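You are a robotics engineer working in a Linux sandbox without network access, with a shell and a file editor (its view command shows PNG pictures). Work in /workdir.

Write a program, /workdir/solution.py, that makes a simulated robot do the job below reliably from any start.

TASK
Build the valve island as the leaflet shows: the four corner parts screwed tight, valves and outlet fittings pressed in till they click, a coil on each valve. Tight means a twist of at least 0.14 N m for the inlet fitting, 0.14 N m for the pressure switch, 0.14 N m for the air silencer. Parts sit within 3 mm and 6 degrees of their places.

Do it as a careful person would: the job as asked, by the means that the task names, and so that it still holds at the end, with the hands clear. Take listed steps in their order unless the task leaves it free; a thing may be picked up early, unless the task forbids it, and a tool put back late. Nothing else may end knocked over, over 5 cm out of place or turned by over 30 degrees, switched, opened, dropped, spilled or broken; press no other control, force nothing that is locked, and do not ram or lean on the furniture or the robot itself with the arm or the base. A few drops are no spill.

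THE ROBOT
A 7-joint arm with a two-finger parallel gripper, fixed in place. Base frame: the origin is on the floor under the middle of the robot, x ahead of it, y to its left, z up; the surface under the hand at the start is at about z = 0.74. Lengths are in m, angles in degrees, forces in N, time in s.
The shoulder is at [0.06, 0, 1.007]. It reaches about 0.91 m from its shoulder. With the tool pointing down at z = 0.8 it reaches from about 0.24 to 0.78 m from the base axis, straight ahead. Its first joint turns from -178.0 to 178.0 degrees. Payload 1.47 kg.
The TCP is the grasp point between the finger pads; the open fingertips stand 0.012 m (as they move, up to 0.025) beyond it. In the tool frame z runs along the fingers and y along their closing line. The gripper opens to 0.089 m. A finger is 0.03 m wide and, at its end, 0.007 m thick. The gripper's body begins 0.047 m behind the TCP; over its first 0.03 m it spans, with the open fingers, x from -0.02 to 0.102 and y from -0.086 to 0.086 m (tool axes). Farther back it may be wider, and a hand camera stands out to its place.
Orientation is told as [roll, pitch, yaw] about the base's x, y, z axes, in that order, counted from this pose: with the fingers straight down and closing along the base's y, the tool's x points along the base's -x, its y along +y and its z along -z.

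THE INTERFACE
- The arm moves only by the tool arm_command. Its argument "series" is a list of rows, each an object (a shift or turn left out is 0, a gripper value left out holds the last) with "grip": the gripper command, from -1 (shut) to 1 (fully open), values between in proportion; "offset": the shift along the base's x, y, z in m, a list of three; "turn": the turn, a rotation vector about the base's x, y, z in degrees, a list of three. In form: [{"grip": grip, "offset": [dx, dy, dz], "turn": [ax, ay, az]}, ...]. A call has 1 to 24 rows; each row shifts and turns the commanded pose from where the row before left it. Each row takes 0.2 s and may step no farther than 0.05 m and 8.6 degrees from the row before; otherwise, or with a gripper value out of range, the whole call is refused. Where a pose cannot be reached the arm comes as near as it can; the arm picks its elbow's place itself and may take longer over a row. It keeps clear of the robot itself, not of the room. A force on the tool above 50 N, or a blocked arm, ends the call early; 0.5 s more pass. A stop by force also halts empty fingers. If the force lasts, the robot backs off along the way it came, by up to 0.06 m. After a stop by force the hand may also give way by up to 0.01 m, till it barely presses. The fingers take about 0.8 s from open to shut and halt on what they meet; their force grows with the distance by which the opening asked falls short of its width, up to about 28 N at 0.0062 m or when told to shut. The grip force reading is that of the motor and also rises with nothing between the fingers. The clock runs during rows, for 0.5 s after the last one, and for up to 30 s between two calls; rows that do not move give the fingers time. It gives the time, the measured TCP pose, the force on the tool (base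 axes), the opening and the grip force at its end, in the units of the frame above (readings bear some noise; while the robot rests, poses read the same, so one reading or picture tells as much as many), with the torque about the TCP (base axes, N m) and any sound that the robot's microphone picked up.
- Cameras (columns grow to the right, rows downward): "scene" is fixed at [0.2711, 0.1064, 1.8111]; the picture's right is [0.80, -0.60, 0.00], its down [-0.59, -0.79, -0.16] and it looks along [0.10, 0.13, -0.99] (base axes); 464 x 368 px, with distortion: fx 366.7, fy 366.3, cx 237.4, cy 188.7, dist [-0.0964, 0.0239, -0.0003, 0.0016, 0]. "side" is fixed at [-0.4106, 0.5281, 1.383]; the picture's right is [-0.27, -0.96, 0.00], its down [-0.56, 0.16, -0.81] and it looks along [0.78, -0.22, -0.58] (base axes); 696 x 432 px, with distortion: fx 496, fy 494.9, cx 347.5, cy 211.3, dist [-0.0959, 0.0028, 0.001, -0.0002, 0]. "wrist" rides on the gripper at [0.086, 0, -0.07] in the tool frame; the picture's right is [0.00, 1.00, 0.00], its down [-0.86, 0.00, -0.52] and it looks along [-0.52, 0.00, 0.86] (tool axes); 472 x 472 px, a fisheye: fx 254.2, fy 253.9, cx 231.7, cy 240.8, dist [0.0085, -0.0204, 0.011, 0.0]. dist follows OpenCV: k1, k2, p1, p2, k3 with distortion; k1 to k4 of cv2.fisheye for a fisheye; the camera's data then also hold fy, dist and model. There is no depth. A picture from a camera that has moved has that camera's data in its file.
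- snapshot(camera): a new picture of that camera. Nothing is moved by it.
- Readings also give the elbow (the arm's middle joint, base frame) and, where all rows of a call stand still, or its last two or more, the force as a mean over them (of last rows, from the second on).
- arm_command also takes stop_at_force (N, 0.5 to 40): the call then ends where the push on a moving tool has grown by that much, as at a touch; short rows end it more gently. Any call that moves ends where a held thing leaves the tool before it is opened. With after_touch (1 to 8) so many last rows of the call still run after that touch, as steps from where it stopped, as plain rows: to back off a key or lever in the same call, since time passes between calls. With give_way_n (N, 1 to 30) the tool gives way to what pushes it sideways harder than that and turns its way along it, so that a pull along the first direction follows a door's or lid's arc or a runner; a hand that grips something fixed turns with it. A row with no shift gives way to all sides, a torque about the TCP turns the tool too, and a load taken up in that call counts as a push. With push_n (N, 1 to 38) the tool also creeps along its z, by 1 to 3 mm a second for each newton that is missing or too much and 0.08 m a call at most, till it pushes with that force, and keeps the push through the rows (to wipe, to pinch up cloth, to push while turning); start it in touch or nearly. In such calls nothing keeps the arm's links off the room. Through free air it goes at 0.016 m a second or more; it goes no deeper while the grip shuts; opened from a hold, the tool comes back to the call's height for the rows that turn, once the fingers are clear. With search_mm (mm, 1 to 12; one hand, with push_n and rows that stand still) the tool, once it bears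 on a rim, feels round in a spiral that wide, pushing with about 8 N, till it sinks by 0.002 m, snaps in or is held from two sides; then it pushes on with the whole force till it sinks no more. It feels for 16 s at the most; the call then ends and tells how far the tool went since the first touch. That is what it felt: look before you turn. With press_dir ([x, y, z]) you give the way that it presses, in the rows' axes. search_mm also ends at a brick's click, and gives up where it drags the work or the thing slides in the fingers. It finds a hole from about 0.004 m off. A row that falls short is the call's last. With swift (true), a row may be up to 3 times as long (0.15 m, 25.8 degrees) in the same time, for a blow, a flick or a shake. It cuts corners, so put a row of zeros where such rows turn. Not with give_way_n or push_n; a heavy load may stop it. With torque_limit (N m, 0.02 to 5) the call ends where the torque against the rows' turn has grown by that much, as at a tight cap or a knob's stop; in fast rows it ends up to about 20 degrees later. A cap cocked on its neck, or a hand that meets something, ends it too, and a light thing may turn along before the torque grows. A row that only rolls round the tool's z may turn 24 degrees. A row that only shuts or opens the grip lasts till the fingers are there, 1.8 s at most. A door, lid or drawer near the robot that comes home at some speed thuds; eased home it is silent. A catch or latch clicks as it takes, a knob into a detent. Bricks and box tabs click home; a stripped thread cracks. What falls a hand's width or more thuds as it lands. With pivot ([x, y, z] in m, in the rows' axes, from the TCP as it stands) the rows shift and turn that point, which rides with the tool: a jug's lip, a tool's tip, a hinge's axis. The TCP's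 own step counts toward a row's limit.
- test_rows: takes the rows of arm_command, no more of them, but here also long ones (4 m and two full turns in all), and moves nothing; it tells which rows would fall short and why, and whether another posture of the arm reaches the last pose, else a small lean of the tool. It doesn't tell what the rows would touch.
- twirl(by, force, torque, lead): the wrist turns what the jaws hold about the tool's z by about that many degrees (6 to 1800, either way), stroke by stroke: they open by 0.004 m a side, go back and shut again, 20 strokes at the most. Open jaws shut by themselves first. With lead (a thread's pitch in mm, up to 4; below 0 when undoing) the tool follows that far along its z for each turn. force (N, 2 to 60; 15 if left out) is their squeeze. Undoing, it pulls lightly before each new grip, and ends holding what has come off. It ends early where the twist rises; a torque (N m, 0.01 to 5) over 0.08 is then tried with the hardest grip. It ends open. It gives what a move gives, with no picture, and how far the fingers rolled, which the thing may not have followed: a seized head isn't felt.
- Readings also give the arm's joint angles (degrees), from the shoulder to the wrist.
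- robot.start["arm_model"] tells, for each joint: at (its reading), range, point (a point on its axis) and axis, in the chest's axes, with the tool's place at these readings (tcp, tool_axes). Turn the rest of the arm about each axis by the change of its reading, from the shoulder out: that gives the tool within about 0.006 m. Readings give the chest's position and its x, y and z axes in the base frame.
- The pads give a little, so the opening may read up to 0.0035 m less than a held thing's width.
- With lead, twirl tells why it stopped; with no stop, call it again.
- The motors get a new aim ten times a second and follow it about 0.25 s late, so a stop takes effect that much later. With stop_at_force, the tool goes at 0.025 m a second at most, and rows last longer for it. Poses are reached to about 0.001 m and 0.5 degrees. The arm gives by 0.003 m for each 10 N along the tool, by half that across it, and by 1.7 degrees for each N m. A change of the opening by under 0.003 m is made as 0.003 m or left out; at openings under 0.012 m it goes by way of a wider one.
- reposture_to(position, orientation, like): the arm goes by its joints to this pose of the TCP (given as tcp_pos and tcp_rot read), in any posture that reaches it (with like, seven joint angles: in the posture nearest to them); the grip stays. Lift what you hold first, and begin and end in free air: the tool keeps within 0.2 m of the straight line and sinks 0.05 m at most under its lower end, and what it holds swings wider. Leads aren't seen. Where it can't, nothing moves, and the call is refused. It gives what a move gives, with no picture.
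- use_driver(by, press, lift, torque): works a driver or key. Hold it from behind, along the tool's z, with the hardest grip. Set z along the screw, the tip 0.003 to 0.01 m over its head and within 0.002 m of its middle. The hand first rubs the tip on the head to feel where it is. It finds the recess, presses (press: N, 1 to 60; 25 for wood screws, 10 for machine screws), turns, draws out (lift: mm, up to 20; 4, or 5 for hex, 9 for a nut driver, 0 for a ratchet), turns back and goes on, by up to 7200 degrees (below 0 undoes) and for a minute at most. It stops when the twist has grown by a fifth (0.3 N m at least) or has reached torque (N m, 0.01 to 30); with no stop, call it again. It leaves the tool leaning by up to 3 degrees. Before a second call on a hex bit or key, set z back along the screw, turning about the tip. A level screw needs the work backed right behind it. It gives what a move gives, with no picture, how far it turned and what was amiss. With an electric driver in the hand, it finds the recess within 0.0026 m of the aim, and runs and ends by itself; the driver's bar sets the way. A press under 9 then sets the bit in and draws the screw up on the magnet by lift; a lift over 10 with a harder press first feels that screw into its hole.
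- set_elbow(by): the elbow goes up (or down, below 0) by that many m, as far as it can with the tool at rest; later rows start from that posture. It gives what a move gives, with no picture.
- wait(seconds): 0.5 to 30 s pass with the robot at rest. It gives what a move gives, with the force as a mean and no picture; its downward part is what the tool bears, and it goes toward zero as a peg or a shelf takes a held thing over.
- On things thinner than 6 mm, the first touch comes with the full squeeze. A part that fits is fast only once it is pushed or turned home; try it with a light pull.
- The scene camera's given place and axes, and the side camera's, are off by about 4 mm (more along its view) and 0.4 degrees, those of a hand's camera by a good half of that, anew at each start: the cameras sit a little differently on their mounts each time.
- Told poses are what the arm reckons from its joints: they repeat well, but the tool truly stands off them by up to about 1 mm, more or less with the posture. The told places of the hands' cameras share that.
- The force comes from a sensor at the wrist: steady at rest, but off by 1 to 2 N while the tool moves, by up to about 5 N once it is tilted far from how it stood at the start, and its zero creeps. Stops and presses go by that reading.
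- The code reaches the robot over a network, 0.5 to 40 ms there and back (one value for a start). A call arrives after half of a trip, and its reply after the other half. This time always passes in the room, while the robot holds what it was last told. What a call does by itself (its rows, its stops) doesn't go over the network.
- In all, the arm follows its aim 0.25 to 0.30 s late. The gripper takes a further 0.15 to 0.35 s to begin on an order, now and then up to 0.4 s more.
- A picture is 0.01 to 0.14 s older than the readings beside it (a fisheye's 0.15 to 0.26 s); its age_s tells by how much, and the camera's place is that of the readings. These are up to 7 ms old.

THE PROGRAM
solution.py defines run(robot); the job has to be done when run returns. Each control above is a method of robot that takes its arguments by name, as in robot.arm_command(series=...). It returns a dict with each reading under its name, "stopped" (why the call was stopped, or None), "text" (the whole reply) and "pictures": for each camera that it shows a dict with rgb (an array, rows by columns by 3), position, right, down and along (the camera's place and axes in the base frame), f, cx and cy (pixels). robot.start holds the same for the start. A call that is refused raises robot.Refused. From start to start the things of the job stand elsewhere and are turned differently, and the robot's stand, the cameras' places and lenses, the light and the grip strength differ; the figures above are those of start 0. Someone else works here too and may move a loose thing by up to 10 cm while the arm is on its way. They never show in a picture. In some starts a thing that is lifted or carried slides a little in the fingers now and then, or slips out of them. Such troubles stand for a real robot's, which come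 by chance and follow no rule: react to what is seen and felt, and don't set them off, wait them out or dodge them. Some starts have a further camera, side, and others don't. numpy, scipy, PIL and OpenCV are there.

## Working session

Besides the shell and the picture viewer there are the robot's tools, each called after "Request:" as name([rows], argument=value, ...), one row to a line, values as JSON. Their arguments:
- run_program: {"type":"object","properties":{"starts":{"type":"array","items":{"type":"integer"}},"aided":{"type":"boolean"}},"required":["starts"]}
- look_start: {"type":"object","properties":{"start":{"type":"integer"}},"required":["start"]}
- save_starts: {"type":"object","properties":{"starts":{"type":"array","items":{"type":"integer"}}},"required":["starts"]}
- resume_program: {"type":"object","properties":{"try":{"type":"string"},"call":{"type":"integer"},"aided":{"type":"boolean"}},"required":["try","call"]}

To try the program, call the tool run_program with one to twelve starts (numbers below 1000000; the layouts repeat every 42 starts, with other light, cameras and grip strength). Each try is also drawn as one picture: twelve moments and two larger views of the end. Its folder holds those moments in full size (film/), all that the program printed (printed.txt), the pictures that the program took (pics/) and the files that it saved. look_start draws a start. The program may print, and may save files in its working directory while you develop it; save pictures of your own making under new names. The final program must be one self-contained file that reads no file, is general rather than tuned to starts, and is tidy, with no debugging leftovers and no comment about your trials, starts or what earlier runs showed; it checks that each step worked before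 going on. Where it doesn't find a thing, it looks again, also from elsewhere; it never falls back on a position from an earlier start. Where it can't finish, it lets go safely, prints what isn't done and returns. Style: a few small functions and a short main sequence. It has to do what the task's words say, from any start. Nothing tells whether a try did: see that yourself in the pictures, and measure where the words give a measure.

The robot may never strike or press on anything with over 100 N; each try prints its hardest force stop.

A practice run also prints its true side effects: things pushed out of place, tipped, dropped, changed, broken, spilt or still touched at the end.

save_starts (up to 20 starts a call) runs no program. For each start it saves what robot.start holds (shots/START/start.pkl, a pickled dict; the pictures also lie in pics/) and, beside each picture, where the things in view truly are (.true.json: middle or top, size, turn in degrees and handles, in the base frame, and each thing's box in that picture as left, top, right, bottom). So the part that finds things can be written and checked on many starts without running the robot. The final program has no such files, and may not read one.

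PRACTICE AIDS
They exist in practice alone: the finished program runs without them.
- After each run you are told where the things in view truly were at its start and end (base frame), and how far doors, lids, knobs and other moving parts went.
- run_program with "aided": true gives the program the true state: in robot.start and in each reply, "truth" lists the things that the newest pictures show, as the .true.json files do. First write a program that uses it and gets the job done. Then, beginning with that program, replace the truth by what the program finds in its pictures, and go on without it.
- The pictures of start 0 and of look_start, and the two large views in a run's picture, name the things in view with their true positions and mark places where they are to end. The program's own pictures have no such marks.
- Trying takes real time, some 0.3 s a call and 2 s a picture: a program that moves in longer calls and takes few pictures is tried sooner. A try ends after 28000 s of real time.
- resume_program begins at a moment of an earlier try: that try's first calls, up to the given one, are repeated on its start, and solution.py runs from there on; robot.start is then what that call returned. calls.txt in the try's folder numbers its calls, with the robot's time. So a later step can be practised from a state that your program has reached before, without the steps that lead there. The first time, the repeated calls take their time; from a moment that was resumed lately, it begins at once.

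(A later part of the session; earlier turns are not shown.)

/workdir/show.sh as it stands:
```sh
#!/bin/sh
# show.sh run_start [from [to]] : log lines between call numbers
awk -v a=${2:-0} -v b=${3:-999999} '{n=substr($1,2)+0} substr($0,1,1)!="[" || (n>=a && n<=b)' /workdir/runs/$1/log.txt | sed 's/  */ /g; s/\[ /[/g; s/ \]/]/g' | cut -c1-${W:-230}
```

```bash
cd /workdir; cat src/e_world.py src/f_plan.py
```

```text
# ---------------------------------------------------------------- looking round


def work_azimuth(data):
    """Roughly where the coloured parts lie, from the fixed camera's picture."""
    rgb = data["rgb"] + 10.0
    tint = np.log(rgb / np.median(rgb.reshape(-1, 3), 0))
    tint -= tint.mean(2, keepdims=True)
    v, u = np.nonzero((np.ptp(tint, axis=2) > 0.6) & ((tint[..., 0] > 0) | (np.abs(tint[..., 1] - tint[..., 2]) > 0.3)))
    rays = np.c_[(u - data["cx"]) / data["f"], (v - data["cy"]) / data["f"], 1 + 0 * u]
    rays, eye = rays @ np.array([data["right"], data["down"], data["along"]]), np.array(data["position"]) * 1000
    x, y, _ = (eye + rays * (TABLE - eye[2]) / rays[:, 2:] - AXIS).T
    azimuths = np.degrees(np.arctan2(y, x))[np.abs(np.hypot(x, y) - 535) < 315]
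    if len(azimuths) < 20:
        raise Trouble("no parts show in the fixed camera's picture")
    return np.mean(np.percentile(azimuths, [10, 90])) + 10


class Cell:
    """The robot and what it knows of the things on the table."""

    def __init__(self, robot):
        self.robot, self.arm, self.camera = robot, Arm(robot), Camera(robot.start)
        self.parts, self.trays, self.keep_out, self.failed, self.vacant = [], [], [], [], []
        self.manifold = self.leaflet = self.table = self.frame = self.held = self.taken_from = self.first_seen = None
        self.calibrated, self.surveys = False, 0

    def things(self, *without):
        things = [self.manifold, self.leaflet, *self.trays, *self.parts]
        return [thing for thing in things if thing and thing not in without]

    def relief(self, grow, *without):
        return Relief(self.things(*without) + self.keep_out, grow)

    def ground(self):
        """What parts can rest on, a little shrunk to allow for errors."""
        return Relief([self.manifold, *self.trays, *self.keep_out[2:]], -2)

    def backdrop(self, view, *without):
        return Backdrop(view, [self.table, *self.things(*without), *self.keep_out])

    def snap(self):
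        return View(self.camera, self.arm.reading, self.robot.snapshot(camera="wrist")["pictures"]["wrist"]["rgb"])

    def outline(self, width=None):
        """Points round the hand and what it holds, in tool axes."""
        points = hand(round(width or self.arm.width)).hull[::3]
        return np.vstack([points, apply(self.held.T, self.held.shape.hull)]) if self.held else points

    def go(self, goals, width=None):
        """Moves to the first of the goals that can be reached; gives its number."""
        relief, points = self.relief(9), self.outline(max(width or 0, self.arm.width))
        for k, goal in enumerate(goals):
            poses = self.arm.route(self.arm.aim, goal, relief, points)
            if poses is not None:
                stopped = self.arm.follow(poses, width, rest=2)
                if stopped:
                    raise Trouble(f"the arm stopped on its way: {stopped}")
                self.arm.raise_elbow()
                return k
        raise Trouble("no free way")

    def look(self, point, distance, yaw=None, width=None):
        """A picture of a point from above, with the tool's yaw near the given or the present one."""
        azimuth, wanted = to_polar(pose(point))[0], to_polar(self.arm.aim)[3]
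        wanted = wanted if yaw is None else (yaw - azimuth) % 360
        yaws, leans, extras = grid(np.r_[wanted, np.arange(40, 321, 20)], [0, 15, 30], [0, 25, 50, 100]).T
        lean = about(about(Z, azimuth) @ -Y, leans)
        R = lean @ about(Z, azimuth + yaws) @ FINGERS_DOWN
        goals = pose(point + lean @ Z * (distance + extras)[:, None] - R @ self.camera.mount[:3, 3], R)
        cost = np.abs(yaws - wanted) / 90 + leans / 10 + extras / 30 + self.arm.kinematics.solve(goals)[1]
        cost[self.relief(9).gap(apply(goals, self.outline(width))) < 8] = np.inf
        self.go(goals[np.argsort(cost)[:min(12, np.isfinite(cost).sum())]], width)
        return self.snap()


def overview(cell, azimuth):
    """A picture from high over the table's front."""
    cell.go([from_polar([azimuth, 410, 1090, 90, 0, 0])], OPEN)
    return cell.snap()


def tray_white(trays, views):
    points = np.vstack([apply(tray.T, grid(spread(110, 20), spread(120, 20), [0])) for tray in trays])
    pixels = [view.project(points) for view in views]
    return np.median(np.vstack([view.sample(p[view.shows(p)]) * view.camera.white for view, p in zip(views, pixels)]), 0)


def surroundings(frame, leaflet):
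    """Blocks round the bin, the partition and the leaflet's stand."""
    stand = Shape(*[("table", z, z + 20, (214, 156 - z * 0.577), 0, 150) for z in range(0, 240, 20)], step=50)
    return [Thing("aside", frame, Shape(("table", TABLE, 870, (100, 150), -250, 270), step=50)),
            Thing("aside", frame, Shape(("table", TABLE, 1300, (50, 300), -300, -100), step=50)),
            Thing("aside", leaflet.T @ pose(R=about(X, -60)) @ pose(-4 * Z), stand)]


def find_furniture(cell, guess):
    """Finds the manifold (searching from an azimuth), the leaflet, the trays and the table. Gives the views taken."""
    shape = cell.manifold.shape if cell.manifold else SHAPES["manifold"]
    azimuths = list(guess + np.array([0, 20, -20, 40, -40]))
    for _ in range(6):
        azimuth = azimuths.pop(0) if azimuths else guess
        frame, views = pose(from_polar([azimuth, 460, 0, 0, 0, 0])[:3, 3], about(Z, azimuth - 90)), [overview(cell, azimuth)]
        manifold, score = find_manifold(views[0], frame, shape)
        if score > 0.2 and abs(to_polar(manifold.T)[0] - azimuth) > 12:
            azimuths.insert(0, to_polar(manifold.T)[0])
        elif score > 0.45:
            break
    else:
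        raise Trouble("the manifold was not found")
    azimuth = to_polar(manifold.T)[0]
    views += [overview(cell, azimuth + offset) for offset in (-40, -15, 15, 40)]
    frame = pose(manifold.T[:3, 3] * [1, 1, 0], about(Z, azimuth - 90))
    yaws, span = np.arange(-44, 45, 4), np.arange(-210, 211, 14)
    leaflet = find_slab("leaflet", views, frame, span, np.arange(40, 310, 14), yaws, [manifold])
    trays = [find_slab("tray", views, frame, side * np.arange(170, 450, 14), span, yaws, [manifold, leaflet]) for side in (-1, 1)]
    left, right = (tray.T[:3, 3] for tray in trays)
    cell.manifold, cell.leaflet, cell.trays, cell.frame = manifold, leaflet, trays, pose(left * [1, 1, 0], swing(X, unit(right - left)))
    cell.camera.white = tray_white(trays, views)
    cell.table, cell.keep_out = find_table(views, manifold.T[:3, 3]), surroundings(cell.frame, leaflet)
    return views


def calibrate(cell, views):
    """Corrects the camera's told pose on the manifold's rings, seen in the given views and from three sides."""
    manifold, azimuth = cell.manifold, to_polar(cell.manifold.T)[0]
    close = [cell.look(manifold.T[:3, 3] - about(Z, azimuth + yaw) @ X * 15, 180, azimuth + yaw) for yaw in (60, 180, 300)]
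    for pieces, reaches in (([0], (6, 3)), (RING_PIECES, (4, 2, 1.5, 1.5))):
        quality = fit(manifold, views + close, cell.things(manifold), SLIDING, reaches, pieces, camera=cell.camera)
    if quality < 0.3:
        raise Trouble("the camera could not be calibrated")
    cell.calibrated = True


def survey(cell, wanted, views):
    """Looks over the trays and the table round them, from other places each time, and finds the wanted parts."""
    aside, ahead, twist = [(0, 0, 0), (-50, 25, 25), (50, -25, -25)][cell.surveys % 3]
    cell.surveys += 1
    yaw = np.degrees(np.arctan2(*cell.frame[1::-1, 1])) + 180 + twist
    left, right = (tray.T[:3, 3] for tray in cell.trays)
    places = [(left, 150), (left, -50), (0.65 * left + 0.35 * right, -50), (0.65 * left + 0.35 * right, 110),
              (0.35 * left + 0.65 * right, 110), (0.35 * left + 0.65 * right, -50), (right, -50), (right, 170)]
    close = [cell.look(point + cell.frame[:3, :2] @ [aside, back + ahead], 250, yaw, OPEN) for point, back in places]
    cell.parts = []
    for thing in (cell.manifold, *cell.trays):
        fit(thing, views + close, cell.things(thing), (3, 3, 0, 0, 0, 1), (3, 1.5), RING_PIECES if thing is cell.manifold else None)
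    backdrops = [cell.backdrop(view) for view in close]
    cell.parts = find_parts(wanted, backdrops, cell.ground(), cell.table, [], lambda p: 0.5 if p.is_near(cell.vacant, 20) else 1)
    log("survey", len(cell.parts), "of", len(wanted), "; ".join(f"{p.kind} {p.middle.round().astype(int).tolist()} {p.T[2, 2]:.2f} q{p.quality:.2f} e{max(p.info):.2f}" for p in cell.parts if p.T[2, 2] < 0.99 or p.quality < 0.45 or max(p.info) < 0.45))  #DEV


# ---------------------------------------------------------------- planning grasps

# By family: the stretch of a part that takes the pads, and how far down it the fingertips reach for mounting.
GRIP_ZONE = {"fitting": (15, 30), "coil": (0, 22), "silencer": (19, 48), "switch": (21, 51), "inlet": (10, 38), "valve": (14, 42)}
TIP_LEVEL = {"fitting": 15, "coil": 6, "silencer": 24, "switch": 28, "inlet": 28, "valve": 26}

# T is the tool's pose in the part's frame; a square grasp meets two faces flat, so the part keeps its pose in the jaws.
Grasp = namedtuple("Grasp", "cost T width opening square")


def backed_off(T, distance):
    """Tool poses moved away from the table, square to the closing line."""
    line = T[..., :3, 1]
    return pose(unit(Z - line * line[..., 2:]) * distance) @ T


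def reachable(cell, poses, relief):
    """The arm's strain at tool poses and on the way to them; infinite where it cannot go."""
    _, strain, wrist = cell.arm.kinematics.solve(np.vstack([poses, backed_off(poses, 50)]))
    return np.where(relief.gap(wrist) > 0, strain, np.inf).reshape(2, -1).max(0)


def faces(part, line, square):
    """The points of a part (in its frame) that jaws closing along a line would meet, on either side."""
    low, high = GRIP_ZONE[part.family] if square or part.family == "valve" else (0, 99)
    hull = part.shape.hull[(part.shape.hull[:, 2] >= low) & (part.shape.hull[:, 2] <= high)]
    along = hull @ line
    return hull[along < along.min() + 1.2], hull[along > along.max() - 1.2]


def closing_lines(part):
    """Lines in the part's frame along which the jaws may close, each with whether that makes a square grasp."""
    up = part.T[2, :3]
    if part.family == "valve":
        square = sorted((line for line in (X, Y) if abs(line @ up) < 0.75), key=lambda line: abs(line @ up))
    elif abs(up[2]) > 0.96:
        return [(line, True) for line in about(Z, np.arange(0, 180, 15)) @ X]
    else:
        square = about(Z, [0, -14, 14]) @ unit(np.cross(up, Z))
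    level = about(up, np.arange(0, 180, 15)) @ unit(square[0] - up * (square[0] @ up))
    return [(line, True) for line in square] + [(line, False) for line in level if np.abs(square @ line[:, None]).max() < 0.98]


def grasps_along(part, line, square, play, relief):
    """Grasps that close along one line, open by play on either side and stay clear of the relief."""
    sides, tight = faces(part, line, square), 0.4 * (play < 5)
    middle, width = (sides[0].mean(0) + sides[1].mean(0)) / 2, (sides[1] @ line).max() - (sides[0] @ line).min()
    opening, tip = 2 * (np.abs((part.shape.hull - middle) @ line).max() + play), fingertip(round(width))
    if opening > OPEN:
        return []
    y = part.T[:3, :3] @ line
    z = unit(y * y[2] - Z)
    flip, tilt, slide = grid([0, 180], np.arange(-60, 61, 5 if square else 20), np.arange(-21, 22, 3)).T
    R = np.c_[np.cross(y, z), y, z] @ about(Z, flip) @ about(Y, tilt)
    T = pose(spot(part.T, middle) - R[:, :, 0] * slide[:, None] - R[:, :, 2] * (tip - 12), R)
    swept = np.vstack([hand(round(opening)).hull, hand(round(width), False).hull[::3]])
    T = backed_off(T, np.maximum(0, 1.5 - relief.gap(apply(T, swept)))[:, None] / -z[2])
    held = np.linalg.inv(T) @ part.T
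    contacts = [apply(held, side) for side in sides]
    hold = np.min([np.clip(np.minimum(15 - np.abs(c[..., 0]), tip - c[..., 2]) / 3, 0, 1).mean(1) for c in contacts], 0)
    good = np.flatnonzero((hold > 0.2) & (apply(held, part.shape.hull)[..., 2].min(1) > tip - 56))
    for back in (0, 15, 35) if abs(y[2]) > 0.1 else ():
        good = good[relief.gap(apply(backed_off(T[good], back), swept)) > 1]
    cost = tight + 2 * (0.7 - hold).clip(0) + np.abs(slide) / 80 + np.abs(tilt) / 150 + abs(y[2]) + 0.5 * (not square)
    return [Grasp(cost[k], np.linalg.inv(held[k]), width, opening, square) for k in good]


def grasps(cell, part, only_square=False):
    """Ways to take a part from above as it lies, best first."""
    margins = [(6, cell.relief(3, part)), (3, cell.relief(1, part))]
    return feasible(cell, part, [grasp for line, square in closing_lines(part) if square or not only_square
                                 for margin in margins for grasp in grasps_along(part, line, square, *margin)])


def feasible(cell, part, found):
    """The grasps that the arm can reach, best first; those like one that has failed come late."""
    if not found:
        return []
    tools, marks = part.T @ np.array([grasp.T for grasp in found]), np.array([[0, 0, 25], [0, 30, 0], [30, 0, 0]])
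    costs = reachable(cell, tools, cell.relief(3))
    for T in cell.failed:
        costs += 1.5 * (np.linalg.norm(apply(tools, marks) - apply(T, marks), axis=2).max(1) < 10)
    return sorted((g._replace(cost=g.cost + c) for g, c in zip(found, costs) if c < np.inf), key=lambda grasp: grasp.cost)


def mounting_grasps(cell, part):
    """Grasps along an upright part's axis, best first."""
    lines = [X] if part.family == "valve" else about(Z, np.arange(0, 180, 15)) @ X
    width = np.ptp(part.shape.hull[part.shape.hull[:, 2] > TIP_LEVEL[part.family], 0])
    found = []
    for play, relief, extra in ((6, cell.relief(3, part), 0), (3, cell.relief(1, part), 0.4)):
        for y in np.vstack([lines, np.negative(lines)]):
            T = pose(Z * (TIP_LEVEL[part.family] + fingertip(round(width))), np.c_[np.cross(y, -Z), y, -Z])
            lift = max(0, 2 - relief.gap(apply(part.T @ T, hand(round(width + 2 * play)).hull)))
            if lift < 6:
                found.append(Grasp(extra + lift / 10, pose(lift * Z) @ T, width, width + 2 * play, True))
    return feasible(cell, part, found)


def free_spots(cell, part):
    """Places on the trays, between their rows of holes, where a part can be set down; best first, with their costs."""
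    spots = np.vstack([apply(tray.T, grid([-60, 0, 60], np.arange(-100, 101, 40), [0])) for tray in cell.trays])
    others = np.array([other.middle for other in cell.parts if other is not part] + [cell.manifold.middle])
    room = np.linalg.norm((spots[:, None] - others)[..., :2], axis=2).min(1)
    radius = np.linalg.norm((spots - AXIS)[:, :2], axis=1)
    cost = (np.abs(radius - 480) - 60).clip(0) / 150 + (80 - room).clip(0) / 40 + np.linalg.norm(spots - part.middle, axis=1) / 800
    best = [k for k in np.argsort(cost) if room[k] > 40][:8]
    return spots[best], cost[best]


def set_down_poses(cell, part, grasp, attitude):
    """Poses in which the part, so grasped, can be set down in an attitude (a rotation, free to yaw); best first."""
    spots, costs = free_spots(cell, part)
    k, yaw = grid(np.arange(len(spots)), np.arange(0, 360, 20)).T
    R = about(Z, yaw) @ attitude
    poses = pose(spots[k.astype(int)] - R @ part.shape.middle * [1, 1, 0] - Z * (part.shape.hull @ attitude[2]).min(), R)
    relief, tools = cell.relief(3, part), poses @ grasp.T
    clear = np.flatnonzero(relief.gap(apply(tools, hand(round(grasp.opening)).hull[::2])) > 1)
    cost = costs[k.astype(int)][clear] + (reachable(cell, tools[clear], relief) if len(clear) else 0)
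    return [(c, T) for c, T in sorted(zip(cost, poses[clear]), key=lambda pair: pair[0]) if c < np.inf]


def best_move(cell, part, options, attitude_for, most=12):
    """The cheapest of the grasps that lets the part be set down in the attitude that goes with it, and where."""
    ranked, moves = [], []
    for grasp in options:
        attitude = attitude_for(grasp)
        room = (apply(grasp.T, hand(round(grasp.opening)).hull) @ attitude[2]).min() - (part.shape.hull @ attitude[2]).min()
        lean = np.degrees(np.arccos(np.clip(-attitude[2] @ grasp.T[:3, 2], -1, 1)))
        if room > 1.2 and lean < 73:
            ranked.append((grasp.cost + max(0, 4 - room) / 8 + max(0, lean - 55) / 40, grasp, attitude))
    for cost, grasp, attitude in sorted(ranked, key=lambda entry: entry[0])[:most]:
        places = set_down_poses(cell, part, grasp, attitude)
        moves += [(cost + places[0][0], grasp, [T for _, T in places])] if places else []
    return min(moves, key=lambda move: move[0], default=(np.inf, None, []))[1:]


def plan_standing_up(cell, part, options):
    """A grasp and the poses that stand the part upright on a tray, best first; the grasp is None if there is none."""
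    upward = np.array([Z, -Z]) if part.family == "coil" else [Z]
    return best_move(cell, part, [g for g in options if g.square], lambda g: swing(min(upward, key=lambda up: up @ g.T[:3, 2]), Z))


def plan_laying_down(cell, part, options):
    """A grasp and poses that lay the part on a tray; first one from which it can be stood up next."""
    def lying(grasp):
        if part.T[2, 2] > -0.8:
            return at_rest(part, cell.ground())[:3, :3]
        across = np.cross(grasp.T[:3, 1], Z)
        return swing(-unit(across) * np.sign(across @ grasp.T[:3, 2] + 1e-6), Z)

    grasp, places = best_move(cell, part, options, lying, most=4)
    start = part.T
    try:
        for T in places[:18]:
            part.T = T
            if plan_standing_up(cell, part, grasps(cell, part, True))[0]:
                return grasp, [T, *places]
    finally:
        part.T = start
    return grasp, places


def plan_move(cell, part, seat=None):
    """A grasp, and poses in which to set the part down unless it can go straight to its seat; no grasp if stuck."""
    if seat is not None and part.T[2, 2] > 0.995:
        for grasp in mounting_grasps(cell, part):
            if seat_poses(cell, part, grasp, seat):
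                return grasp, []
            if part.family != "valve":
                raise Trouble(f"the hand has no room at the place of the {part.kind}")
    options = grasps(cell, part)
    grasp, places = plan_standing_up(cell, part, options)
    return (grasp, places) if grasp else plan_laying_down(cell, part, options)


def seat_poses(cell, part, grasp, seat):
    """Poses of the part in its seat (in the manifold's frame) that leave room for the hand, best first."""
    yaws = np.arange(0, 360, 15) if part.family != "valve" else np.zeros(1)
    poses, relief = seat @ pose(R=about(Z, yaws)), cell.relief(1, part)
    tools = cell.manifold.T @ poses @ grasp.T
    strain = reachable(cell, tools, relief)
    for play, extra in ((2.5, np.inf), (4.5, 0.5), (6.5, 0.3)):
        strain += np.where(relief.gap(apply(tools, hand(round(grasp.width + 2 * play)).hull)) > 2, 0, extra)
    lens = spot(np.linalg.inv(cell.manifold.T) @ tools, cell.camera.mount[:3, 3])
    cost = strain + np.linalg.norm(lens[:, :2], axis=1) / 400
    return [poses[k] for k in np.argsort(cost) if cost[k] < np.inf]
```

```bash
cd /workdir; cat src/g_job.py; cat dev.py
```

```text
# ---------------------------------------------------------------- taking and setting down

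def lower(cell, goal, force, step=12):
    """Moves straight to a tool pose unless something is met; gives how far short of it the tool ended."""
    arm = cell.arm
    twist = Rotation.from_matrix(goal[:3, :3] @ arm.aim[:3, :3].T).as_rotvec(degrees=True)
    way = (goal - arm.aim)[:3, 3]
    n = int(max(np.linalg.norm(way) / step, np.linalg.norm(twist) / 4)) + 1
    shares = np.arange(1, n + 1)[:, None] / n
    stopped = arm.follow(nudged(arm.aim, shares * np.r_[way, twist]), rest=2, stop_at_force=force)
    return np.linalg.norm((goal - arm.T)[:3, 3]) if stopped else 0


def find_again(cell, part, views):
    """Updates a part's pose from fresh views and gives how far it is from where it was thought to be."""
    backdrops, ground = [cell.backdrop(view, part) for view in views], cell.ground()
    others = [other for other in cell.parts if other is not part]
    found = find_parts([part.kind], backdrops, ground, cell.table, others, lambda p: 2 if p.is_near([part.middle], 15) else 1)
    options = [Thing(part.kind, part.T), *found]
    merits = [refine(option, views, backdrops[0].things, ground) + quality_of(option, backdrops) for option in options]
    log("  merits", np.round(merits, 2), [round(quality_of(o, backdrops), 2) for o in options])  #DEV
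    if max(merits) < 0.45:
        cell.vacant.append(part.middle)
        raise Trouble(f"the {part.kind} is not where it was")
    T, before = options[0 if merits[0] > 0.9 * merits[-1] else -1].T, apply(part.T, part.shape.hull)
    if part.family == "coil" and T[:3, 2] @ part.T[:3, 2] < 0 and abs(T[2, 2]) < 0.8:
        T = T @ pose(22 * Z, about(X, 180))
    if part.family != "valve":
        T[:3, :3] = swing(part.T[:3, 2], T[:3, 2]) @ part.T[:3, :3]
    part.T = T
    moved = np.linalg.norm(apply(T, part.shape.hull) - before, axis=1).max()
    log("  seen", part.kind, part.T[:3, 3].round(1), "up", round(T[2, 2], 3), "moved", round(moved, 1))  #DEV
    return moved


def take(cell, part, grasp):
    """Looks at the part from close by and grasps it. Gives False if it lies otherwise than the grasp was planned for."""
    arm, goal = cell.arm, part.T @ grasp.T
    polar = to_polar(goal)
    views = [cell.look(part.middle, 150, polar[0] + polar[3], grasp.opening)]
    cell.go([backed_off(goal, 45)], grasp.opening)
    views.append(cell.snap())
    if find_again(cell, part, views) > 4:
        return False
    level = (part.T @ grasp.T)[2, 3]
    fit(part, views, cell.things(part), (1, 1, 0.6, 0.3, 0.3, 2), (1.5, 1.5))
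    goal = part.T @ grasp.T
    goal[2, 3] = (goal[2, 3] + level) / 2
    arm.settle()
    lower(cell, backed_off(goal, 35), 6)
    short = lower(cell, goal, 6)
    cell.failed.append(goal)
    if short > 3:
        raise Trouble("the fingers met something beside the part")
    if short:
        arm.follow([backed_off(arm.aim, 0.7)])
    arm.grip(0)
    arm.follow([], rest=2)
    log("  grip", round(arm.width, 1), "for", round(grasp.width, 1), "short", round(short, 1), "F", arm.force)  #DEV
    if arm.width < 5 or (grasp.square and abs(arm.width - grasp.width) > 4.5):
        arm.grip(grasp.opening)
        raise Trouble(f"the {part.kind} was not grasped as planned")
    cell.failed.pop()
    held = np.linalg.inv(arm.T) @ part.T
    log("  held off", (held - np.linalg.inv(grasp.T))[:3, 3].round(2))  #DEV
    if grasp.square:
        held[:3, :3] = swing(held[:3, :3] @ grasp.T[:3, 1], Y) @ held[:3, :3]
        held[1, 3] = np.linalg.inv(grasp.T)[1, 3]
    cell.held, cell.taken_from = Thing(part.kind, held), ([part.T], grasp)
    cell.parts.remove(part)
    cell.first_seen = seen_in_hand(cell, cell.snap(), held)
    return True


def lift(cell, distance=30):
    if lower(cell, backed_off(cell.arm.aim, distance), 25, 20) > 3:
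        raise Trouble("the hand is held back")


def let_go(cell, opening):
    """Opens the jaws and rises; what they held counts as a loose part again."""
    part = Thing(cell.held.kind, cell.arm.T @ cell.held.T)
    cell.parts.append(part)
    cell.held = None
    cell.arm.grip(opening)
    cell.arm.follow([], rest=2)
    lift(cell, 45)
    return part


def seen_in_hand(cell, view, T):
    """The held part's pose in the jaws as a view shows it, supposing that it may have slid and swung from T."""
    part, tool = Thing(cell.held.kind, view.hand.T @ T), view.hand.T
    part.quality = fit(part, [view], [cell.table, *cell.things()], (0.3, 0.3, 5, 0.2, 3, 0.2), (6, 3, 1.5, 1.5), axes=tool[:3, :3])
    part.T = np.linalg.inv(tool) @ part.T
    return part


def look_in_hand(cell, view):
    """Follows the held part if it has slid in the jaws since it was grasped."""
    before = cell.first_seen
    now = max((seen_in_hand(cell, view, pose(drop * Z) @ before.T) for drop in (0, 4, 8)), key=lambda seen: seen.quality)
    slide = now.T @ np.linalg.inv(before.T)
    log("  in hand", round(before.quality, 2), round(now.quality, 2), "first", (before.middle - cell.held.middle).round(1), "slid", (now.middle - before.middle).round(1), Rotation.from_matrix(slide[:3, :3]).as_rotvec(degrees=True)[1].round(1))  #DEV
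    if now.quality > 0.43 and np.linalg.norm(now.middle - before.middle) > 1.5:
        log("  SLID")  #DEV
        cell.held.T, cell.first_seen = slide @ cell.held.T, now


def set_down(cell, places, grasp):
    """Carries the held part to the first of some poses on a tray or the table that can be reached and leaves it there."""
    T = places[cell.go([backed_off(T @ np.linalg.inv(cell.held.T), 22) for T in places[:40]])]
    if grasp.square:
        look_in_hand(cell, cell.snap())
    goal = T @ np.linalg.inv(cell.held.T)
    cell.arm.settle()
    if not lower(cell, pose(4 * Z) @ goal, 4):
        lower(cell, pose(-12 * Z) @ cell.arm.aim, 3, 0.8)
    log("  set down", (cell.arm.T - goal)[:3, 3].round(1), "F", cell.arm.force)  #DEV
    part = let_go(cell, grasp.opening)
    part.T = at_rest(part, cell.ground())
    return part


# ---------------------------------------------------------------- mounting

# In the leaflet's order: the kind of part and the place of its lower end in the manifold's frame.
SEATS = [("silencer", -113, 40, -SUNK), ("silencer", 113, 40, -SUNK), ("inlet", -113, -40, -SUNK), ("switch", 113, -40, -SUNK),
         *[("orange fitting", x, 52, -SUNK) for x in STATIONS],
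         *[(f"{colour} valve", x, 0, -SUNK) for colour, x in zip(("green", "white", "green", "red"), STATIONS)],
         *[("coil", x, 12, 33.5) for x in STATIONS], *[("blue fitting", x, -52, -SUNK) for x in STATIONS]]

# By family: how high over its seat a part first touches, how high it stands at most once it is in, the push and the twist.
ENTRY = {"fitting": (8, 5, 5, 5), "valve": (9, 7.3, 11, 0.5), "coil": (26.5, 14, 5, 5)}
THREAD_ENTRY = (9, 7, 5, 5)


def locate_manifold(cell, views):
    """Fits the manifold to its rings in close views."""
    manifold = cell.manifold
    before, manifold.T = manifold.T, pose(manifold.T[:3, 3] * [1, 1, 0] + (TABLE + 27) * Z, manifold.T[:3, :3])
    load = [Thing("hand", view.hand.T @ cell.held.T, cell.held.shape) for view in views[-1:] if cell.held]
    quality = fit(manifold, views, cell.things(manifold) + load, (3, 3, 0.7, 0, 0, 1.5), (5, 2, 1.5, 1.5), RING_PIECES)
    log("  manifold", round(quality, 2), (manifold.T - before)[:3, 3].round(2), "yaw", round(np.degrees((manifold.T[:3, :3] @ before[:3, :3].T)[1, 0]), 2))  #DEV
    if quality < 0.4:
        manifold.T = before
        raise Trouble("the manifold is not where it was")


def off_seat(cell, T, seat):
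    return (T - cell.manifold.T @ seat)[:3, 3]


def height(cell, seat):
    """How far the held part stands above its seat."""
    return off_seat(cell, cell.arm.T @ cell.held.T, seat)[2]


def is_at(cell, part, seat):
    """Whether a part stands upright in or on a seat."""
    return part.T[2, 2] > 0.98 and np.hypot(*off_seat(cell, part.T, seat)[:2]) < 3.5


def state(cell, seat):  #DEV
    R = cell.arm.T[:3, :3]  #DEV
    return f"h {height(cell, seat):.2f} off {(R.T @ (cell.arm.T @ cell.held.T - cell.manifold.T @ seat)[:3, 3])[:2].round(2)} F {(R.T @ cell.arm.force).round(1)} {cell.arm.heard}"  #DEV


def enter(cell, seat):
    """Brings the held part over its seat and lets it slide into the mouth."""
    arm, (touch, inside, force, twist) = cell.arm, ENTRY.get(cell.held.family, THREAD_ENTRY)

    def above(h):
        return pose(h * Z) @ cell.manifold.T @ seat @ np.linalg.inv(cell.held.T)

    polar = to_polar(above(0))
    locate_manifold(cell, [cell.look(spot(cell.manifold.T, seat[:3, 3] * [0.7, 0.7, 0]), 165, polar[0] + polar[3])])
    cell.go([above(touch + 25)])
    lower(cell, above(touch + 5), 4)
    for offset in (0, 0), (0, 0), (-1.8, 0), (1.8, 0), (0, 1.5), (0, -1.5), (-3.6, 0), (3.6, 0):
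        view = cell.snap()
        locate_manifold(cell, [view])
        look_in_hand(cell, view)
        arm.settle()
        lower(cell, above(touch + 2) @ pose([*offset, 0]), 4)
        log("  over", offset, state(cell, seat))  #DEV
        arm.push(force, twist)
        log("  pushed", state(cell, seat))  #DEV
        if inside < height(cell, seat) < touch - 1:
            arm.push(force + 3, twist)
            log("  again", state(cell, seat))  #DEV
        if -5 < height(cell, seat) < inside:
            return
        arm.shift(Z * (touch + 7 - height(cell, seat)), rest=2)
        arm.aim = arm.T
    raise Trouble(f"the {cell.held.kind} did not go in")


def press_home(cell, seat):
    """Presses ever harder till the part clicks; gives whether it did."""
    for force in (24, 31, 38):
        cell.arm.push(force)
        log("  press", force, state(cell, seat))  #DEV
        if cell.arm.heard:
            break
    cell.arm.push(2)
    return "snap" in cell.arm.heard or "click" in cell.arm.heard


def screw_tight(cell, seat):
    for _ in range(4):
        stopped = cell.arm.call("twirl", by=1800, force=20, torque=0.2, lead=2.0)
        log("  twirl", state(cell, seat), cell.arm.reading["joint angles"][6], cell.arm.reading["text"].split("chest axes")[1].split("\n")[1:])  #DEV
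        if "torque" in stopped:
            return
    raise Trouble(f"the {cell.held.kind} did not come tight")


def check_seated(cell, part, seat):
    """Looks whether a part that has been let go sits in its seat, if need be from a second place."""
    for view in (cell.snap, lambda: cell.look(spot(cell.manifold.T, seat[:3, 3] * [0.4, -0.6, 0]), 170)):
        views = [view()]
        locate_manifold(cell, views)
        part.T = cell.manifold.T @ seat
        quality = fit(part, views, [cell.table, *cell.things(part)], (0.3, 0.3, 4, 0.5, 0.5, 0.5), (5, 2, 1.5))
        log("  seated", round(quality, 2), off_seat(cell, part.T, seat).round(2))  #DEV
        if quality > 0.25 and -3.5 < off_seat(cell, part.T, seat)[2] < 2.3:
            return
    raise Trouble(f"the {part.kind} is not seated")


def fetch(cell, kind, seat):
    """Grasps a part of a kind by its top, first standing it up on a tray or clearing its neighbours where need be."""
    cleared = []
    for _ in range(14):
        parts = sorted((part for part in cell.parts if part.kind == kind), key=lambda p: (not is_at(cell, p, seat), -round(p.T[2, 2], 1)))
        if not parts:
            raise Trouble(f"no {kind} was found")
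        distances = {other: min(np.linalg.norm(other.middle - p.middle) for p in parts) for other in cell.parts if other not in parts + cleared}
        for part in parts + [other for other in sorted(distances, key=distances.get) if distances[other] < 75]:
            grasp, places = plan_move(cell, part, seat if part in parts else None)
            if grasp:
                break
        else:
            raise Trouble(f"no way to take a {kind}")
        log(" plan", part.kind, part.middle.round(), "up", round(part.T[2, 2], 2), "cost", round(grasp.cost, 2), grasp.square, round(grasp.opening), to_polar(part.T @ grasp.T).round(), "->", places and to_polar(places[0] @ grasp.T).round())  #DEV
        if take(cell, part, grasp):
            if not places:
                return part, grasp
            lift(cell)
            moved = set_down(cell, places, grasp)
            cleared += [moved] if moved.kind != kind else []
    raise Trouble(f"no {kind} could be stood up")


def mount(cell, kind, at):
    """Mounts a part of a kind at a place of the manifold."""
    seat = pose(at)
    part, grasp = fetch(cell, kind, seat)
    cell.arm.heard = ""
    fast = is_at(cell, part, seat) and lower(cell, pose(9 * Z) @ cell.arm.aim, 5, 1) > 0
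    if not fast:
        lift(cell)
        seat = seat_poses(cell, part, grasp, seat)[0]
        enter(cell, seat)
    cell.taken_from = None
    if part.family in ("valve", "fitting"):
        if not (press_home(cell, seat) or fast):
            raise Trouble(f"the {kind} did not click")
    elif part.family != "coil":
        circle = apply(cell.arm.T @ pose(-6 * -Z, about(Z, np.arange(0, 360, 10))), hand(34).hull)  #DEV
        log("  circle", [g for g in (-2, 0, 3, 6, 10, 20) if Relief([cell.leaflet], g).gap(circle).min() > 0][-1:])  #DEV
        screw_tight(cell, seat)
    part = let_go(cell, grasp.width + 7)
    check_seated(cell, part, seat)
    cell.parts.remove(part)
    cell.manifold.shape = cell.manifold.shape.plus(part.shape, at)


# ---------------------------------------------------------------- the job


def free_hand(cell):
    """Puts back what the hand still holds, or else sets it down where it is; opens the hand and lifts it clear."""
    arm = cell.arm
    for step in (lambda: lift(cell, 15), lambda: set_down(cell, *cell.taken_from), lambda: lower(cell, pose(-150 * Z) @ arm.aim, 3, 4)):
        with suppress(Trouble, cell.robot.Refused):
            if cell.held and cell.taken_from and arm.width > 5:
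                step()
    if cell.held:
        cell.held = None
        arm.grip(arm.width + 8)
    lower(cell, backed_off(arm.aim, max(0, 870 - arm.aim[2, 3])), 25, 20)


def look_round(cell, wanted):
    """Finds the furniture and the wanted parts."""
    arm = cell.arm
    if cell.calibrated:
        views = find_furniture(cell, to_polar(cell.manifold.T)[0])
    else:
        azimuth = work_azimuth(cell.robot.snapshot(camera="scene")["pictures"]["scene"])
        arm.shift(Z * max(0, 1070 - arm.T[2, 3]))
        arm.repost(from_polar([azimuth, 410, 1090, 90, 0, 0]))
        views = find_furniture(cell, azimuth)
        calibrate(cell, views)
    survey(cell, wanted, views)


def build(cell, left):
    """Mounts the parts one by one, striking them off the list; after a mishap it looks round anew and tries again."""
    mishaps, known = 0, bool(cell.parts)
    while left and mishaps < 8:
        try:
            if not known:
                free_hand(cell)
                look_round(cell, [kind for kind, *_ in left])
            cell.robot.save(cell, left)  #DEV
            log("MOUNT", left[0])  #DEV
            mount(cell, left[0][0], left[0][1:])
            left.pop(0)
            mishaps, known = 0, True
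        except Exception as trouble:
            if not isinstance(trouble, Trouble): log("CRASH", __import__("traceback").format_exc())  #DEV
            print(f"Looking round again: {trouble}.")
            log("TROUBLE", trouble)  #DEV
            mishaps, known = mishaps + 1, False


def run(robot):
    cell, left = Cell(robot), list(SEATS)
    build(cell, left)
    with suppress(Trouble, robot.Refused):
        free_hand(cell)
    print("Not done: " + ", ".join(kind for kind, *_ in left) if left else "The valve island is built.")
import sys; sys.path.insert(0,'/workdir')
import json,pickle,glob,time,os
from main import *
import main
def old_view(png,cam):
    c=json.load(open(png[:-4]+'.json')); rgb=cv2.imread(png)[...,::-1].copy()
    return View(cam,{'tcp_pos':c['tcp'],'tcp_rot':c['rpy'],'width':c['width']},rgb)
def start_of(s): return pickle.load(open(f'/workdir/shots/{s}/start.pkl','rb'))
def yaw_of(T): return np.degrees(np.arctan2(T[1,0],T[0,0]))
def overlay(view,things,k=2,others=(),col=(0,255,255),all_edges=False):
    i=cv2.resize(view.raw[...,::-1],None,fx=k,fy=k,interpolation=cv2.INTER_CUBIC).copy()
    for t in things:
        local,tan,piece=t.shape.edges(spot(np.linalg.inv(t.T),view.eye)); W=apply(t.T,local); rays=W-view.eye
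        d,h,c=cast([t],view.eye,rays); ok=(d-1)*np.linalg.norm(rays,axis=1)>-1.5
        for u,v in view.project(W[ok]):
            u,v=int(round((u+.5)*k-.5)),int(round((v+.5)*k-.5))
            if 0<=u<i.shape[1]-1 and 0<=v<i.shape[0]-1: i[v:v+1+(k>1),u:u+1+(k>1)]=col
    return i
def sheet(ims,cols,out='/workdir/v/a.png'):
    h=max(i.shape[0] for i in ims); w=max(i.shape[1] for i in ims); rows=(len(ims)+cols-1)//cols
    M=np.zeros((h*rows,w*cols,3),np.uint8)
    for k,i in enumerate(ims): M[k//cols*h:k//cols*h+i.shape[0],k%cols*w:k%cols*w+i.shape[1]]=i
    cv2.imwrite(out,M)
from rec import read
def replay_views(folder):
    L=read(folder); cam=Camera(L[0][2]['pictures']['wrist']); V=[]; last=L[0][2]; notes=[]
    for n,kw,r in L[1:]:
        if n=='note': notes.append((len(V),r))
        elif n=='snapshot': V.append(View(cam,last,r['pictures']['wrist']))
        elif 'tcp_pos' in r: last=r
    F=[r for k,r in notes if r[0]=='furniture'][0]; cam.correction=F[3]
    return cam,V,[Thing(k,T) for k,T in F[1]],F[2],L
ALL=['silencer']*2+['inlet','switch']+['orange fitting']*4+['green valve']*2+['white valve','red valve']+['coil']*4+['blue fitting']*4
def keepout(frame): return [Thing("aside", frame, Shape(("table", TABLE, 870, (100, 150), -250, 270), step=50)),Thing("aside", frame, Shape(("table", TABLE, 1300, (50, 300), -300, -100), step=50))]
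def tilt_of(T): return np.degrees(np.arccos(np.clip(T[2,2],-1,1)))
def crop(view,things,p,half=45,size=200):
    u,v=view.project(p); h=int(half*254/np.linalg.norm(p-view.eye)); k=max(1,round(size/(2*h)))
    i=overlay(view,things,k); i=cv2.copyMakeBorder(i,h*k,h*k,h*k,h*k,0); u,v=int(np.clip(u,0,471)),int(np.clip(v,0,471))
    return cv2.resize(i[v*k:(v+2*h)*k,u*k:(u+2*h)*k],(size,size),interpolation=cv2.INTER_AREA)
class FakeRobot:
    def __init__(s,start): s.start=start
def cell_of(s,parts='fine'):
    cam,V,F,frame,L=replay_views(f'runs/012_start{s}')
    cam.white=tray_white(F[2:],V[:5])
    c=Cell(FakeRobot(L[0][2])); c.camera=cam; c.manifold,c.leaflet,*c.trays=F; c.frame=frame; c.keep_out=surroundings(frame,F[1]); c.views=V
    c.parts=[Thing(k,T) for k,T in pickle.load(open(f'v/{parts}{s}.pkl','rb'))]
    return c
def tdesc(T):
    p=to_polar(T); return f"r{p[1]:.0f} z{p[2]:.0f} yaw{p[3]:.0f} roll{p[4]:.0f} tilt{p[5]:.0f}"
def calls(folder):
    """number -> (name, kw, reply); notes list"""
    L=read(folder); C={0:L[0]}; notes=[]; n=0
    for name,kw,r in L[1:]:
        if name=='note': notes.append(r)
        elif 'refused' not in r: n+=1; C[n]=(name,kw,r)
    return C,notes
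def cell_at(notes,n,C=None):
    c=pickle.loads([x for x in notes if x[0]=='cell' and x[1]<=n][-1][2])
    if not hasattr(c.camera,'mount'): c.camera.mount=MOUNT@c.camera.correction; c.surveys=1
    return c
def view_at(C,n,cam):
    k=n
    while 'tcp_pos' not in C[k][2]: k-=1
    return View(cam,C[k][2],C[n][2]['pictures']['wrist']['rgb'])
def zoom(C,n,box=(118,150,354,386),k=2.5):
    i=C[n][2]['pictures']['wrist']['rgb'][box[1]:box[3],box[0]:box[2],::-1]
    i=cv2.resize(i,None,fx=k,fy=k,interpolation=cv2.INTER_CUBIC).copy(); cv2.putText(i,str(n),(4,16),0,.55,(0,255,255),1); return i
MOUNT = pose([85.7, 0, -70.3], np.array([[0, -0.8558, -0.5173], [1, 0, 0], [0, -0.5173, 0.8558]]))
```

```bash
cd /workdir; for s in 13 15 17 18 19 20 23 34 35 37 43 45; do echo "== $s"; grep -a -E "TROUBLE|CRASH|SLID|circle \[(-2|0|3|6|10)?\]" runs/018_start$s/log.txt | cut -c1-110 | uniq -f2 -c | head -30; done
```

```text
== 13
      1 [668 1550] TROUBLE no way to take a blue fitting
== 15
      1 [157 551] TROUBLE the part slipped out of the jaws
== 17
      1 [101 279]   circle [10]
      2 [143 433]   SLID
      1 [664 1569] TROUBLE the part slipped out of the jaws
      7 [692 1616] TROUBLE no way to take a blue fitting
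== 18
      2 [70 141] TROUBLE the part slipped out of the jaws
      1 [317 930]   SLID
      2 [551 1360] TROUBLE the part slipped out of the jaws
== 19
      2 [49 102] TROUBLE the part slipped out of the jaws
      8 [406 1089] TROUBLE no way to take a orange fitting
== 20
      1 [530 1290]   SLID
== 23
== 34
      2 [441 1108] TROUBLE the part slipped out of the jaws
      1 [678 1564]   SLID
== 35
      1 [178 553]   SLID
      1 [525 1270] TROUBLE no way to take a blue fitting
      1 [560 1347] TROUBLE the fingers met something beside the part
      1 [598 1429] TROUBLE the blue fitting was not grasped as planned
== 37
== 43
== 45
      2 [354 984]   SLID
      1 [502 1241] TROUBLE the part slipped out of the jaws
```

```bash
cd /workdir; grep -a -n "MOUNT" runs/018_start17/log.txt | tail -12 | cut -c1-100; grep -a -n "MOUNT" runs/018_start19/log.txt | tail -12 | cut -c1-100
```

```text
267:[497 1200] MOUNT ('coil', 63, 12, 33.5)
287:[538 1282] MOUNT ('blue fitting', -63, -52, -9)
301:[563 1333] MOUNT ('blue fitting', -21, -52, -9)
315:[588 1380] MOUNT ('blue fitting', 21, -52, -9)
336:[630 1460] MOUNT ('blue fitting', 63, -52, -9)
355:[692 1616] MOUNT ('blue fitting', 63, -52, -9)
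360:[721 1689] MOUNT ('blue fitting', 63, -52, -9)
365:[750 1756] MOUNT ('blue fitting', 63, -52, -9)
370:[779 1817] MOUNT ('blue fitting', 63, -52, -9)
376:[810 1884] MOUNT ('blue fitting', 63, -52, -9)
381:[839 1945] MOUNT ('blue fitting', 63, -52, -9)
386:[868 2005] MOUNT ('blue fitting', 63, -52, -9)
106:[277 789] MOUNT ('switch', 113, -40, -9)
121:[299 892] MOUNT ('orange fitting', -63, 52, -9)
135:[323 934] MOUNT ('orange fitting', -21, 52, -9)
149:[348 979] MOUNT ('orange fitting', 21, 52, -9)
177:[406 1089] MOUNT ('orange fitting', 63, 52, -9)
183:[438 1135] MOUNT ('orange fitting', 63, 52, -9)
187:[465 1202] MOUNT ('orange fitting', 63, 52, -9)
192:[494 1272] MOUNT ('orange fitting', 63, 52, -9)
196:[521 1340] MOUNT ('orange fitting', 63, 52, -9)
200:[548 1408] MOUNT ('orange fitting', 63, 52, -9)
205:[577 1476] MOUNT ('orange fitting', 63, 52, -9)
209:[604 1540] MOUNT ('orange fitting', 63, 52, -9)
```

```bash
cd /workdir; W=200 ./show.sh 018_start17 625 760; echo; W=260 ./show.sh 018_start19 400 470
```

```text
[625 1452] press 24 h -0.06 off [0.12 -0.44] F [1.3 -3.3 -21.4] : snap
[630 1460] manifold 0.93 [-0.35 0.13 -0.21] yaw -0.08
[630 1460] seated 0.78 [-0.04 -0.02 -0.85]
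[630 1460] MOUNT ('blue fitting', 63, -52, -9)
[630 1460] plan blue fitting [293. -481. 747.] up 0.0 cost 0.64 False 41 [-65. 531. 766. 62. 0. 0.] -> [-57. 534. 782. 174. -0. 0.]
[633 1481] elbow 35 -26.3 [-0.5 0.4 -0.3]
[637 1484] merits [1.35 1.36] [np.float64(0.67), np.float64(0.68)]
[637 1484] seen blue fitting [279.6 -492.3 747.] up -0.0 moved 1.5
[641 1492] grip 13.7 for 29.2 short 0 F [-0.74 0.67 0.04]
[641 1492] held off [-0.22 -0.48 0.24]
[646 1502] set down [-0.1 -0.2 0.2] F [-0.7 0.8 0.2]
[649 1507] plan blue fitting [347. -441. 763.] up 0.0 cost 1.31 True 26 [-58. 515. 787. 40. 0. -35.] -> [-54. 524. 787. 94. -0. 55.]
[653 1521] merits [0.12 1.31] [np.float64(-0.11), np.float64(0.65)]
[653 1521] seen blue fitting [360. -465.4 763.] up -0.0 moved 22.0
[653 1521] plan blue fitting [352. -451. 763.] up -0.0 cost 0.03 True 26 [-57. 531. 784. 174. 0. -5.] -> [-57. 521. 784. 215. 0. -5.]
[657 1558] merits [1.46 1.42] [np.float64(0.62), np.float64(0.61)]
[657 1558] seen blue fitting [359.4 -465.7 763.] up -0.0 moved 0.6
[661 1565] grip 13.7 for 13.9 short 0 F [-0.61 0.46 0.15]
[661 1565] held off [0.06 -0.06 -0.5]
[664 1569] TROUBLE the part slipped out of the jaws
[668 1576] options [(1.77, [441.0, -85.0]), (0.68, [479.0, -103.0]), (0.53, [364.0, -51.0])]
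[692 1616] survey 1 of 1 blue fitting [336, -427, 769] -1.00 q0.39 e0.84
[692 1616] MOUNT ('blue fitting', 63, -52, -9)
[692 1616] TROUBLE no way to take a blue fitting
[695 1647] options [(1.76, [440.0, -85.0]), (0.7, [402.0, -68.0]), (0.66, [478.0, -103.0])]
[719 1688] elbow 12 -27.1 [-0.3 -0.3 0.3]
[721 1689] survey 1 of 1 blue fitting [335, -427, 769] -1.00 q0.47 e0.91
[721 1689] MOUNT ('blue fitting', 63, -52, -9)
[721 1689] TROUBLE no way to take a blue fitting
[724 1719] options [(1.8, [440.0, -85.0]), (0.74, [402.0, -68.0]), (0.55, [364.0, -50.0])]
[744 1751] elbow 16 -17.8 [-0.1 0.6 -0.6]
[750 1756] survey 1 of 1 blue fitting [336, -427, 769] -1.00 q0.40 e0.86
[750 1756] MOUNT ('blue fitting', 63, -52, -9)
[750 1756] TROUBLE no way to take a blue fitting
[753 1779] options [(1.74, [440.0, -85.0]), (0.71, [402.0, -68.0]), (0.63, [478.0, -103.0])]

[400 1078] pushed h 1.36 off [-0.47 -0.01] F [-0.1 -0.7 -5.4] 
[401 1081] press 24 h -0.24 off [-0.53 0.06] F [0.9 -2.9 -21.3] : snap
[406 1089] manifold 0.91 [0.07 -0.2 -0.06] yaw -0.01
[406 1089] seated 0.61 [0.05 0. 1.83]
[406 1089] MOUNT ('orange fitting', 63, 52, -9)
[406 1089] TROUBLE no way to take a orange fitting
[410 1100] options [(1.81, [466.0, 120.0]), (0.79, [462.0, 118.0]), (0.58, [466.0, 78.0])]
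[418 1111] elbow 21 40.7 [-0.8 -0.7 -1.2]
[422 1119] elbow 13 26.9 [-0. -0.3 0.3]
[438 1135] survey 13 of 13 green valve [317, 250, 751] -0.00 q0.86 e0.70; red valve [584, 260, 751] 0.00 q0.82 e0.71; coil [387, 267, 752] 0.00 q0.66 e0.84; blue fitting [294, -180, 747] -0.00 q0.61 e0.70; orange fitting [464, -35, 747] 0.00 q0.45 e0.70
[438 1135] MOUNT ('orange fitting', 63, 52, -9)
[438 1135] TROUBLE no way to take a orange fitting
[441 1169] options [(1.82, [467.0, 120.0]), (1.43, [466.0, 120.0]), (0.58, [467.0, 78.0])]
[465 1202] survey 13 of 13 red valve [583, 260, 751] 0.00 q0.81 e0.70; green valve [318, 252, 751] -0.00 q0.70 e0.51; coil [387, 268, 752] 0.00 q0.67 e0.77; blue fitting [295, -180, 747] 0.00 q0.55 e0.75; orange fitting [465, -36, 747] -0.00 q0.48 e0.66
[465 1202] MOUNT ('orange fitting', 63, 52, -9)
[465 1202] TROUBLE no way to take a orange fitting
[468 1237] options [(1.75, [466.0, 120.0]), (0.59, [466.0, 78.0]), (0.12, [398.0, 53.0])]
```

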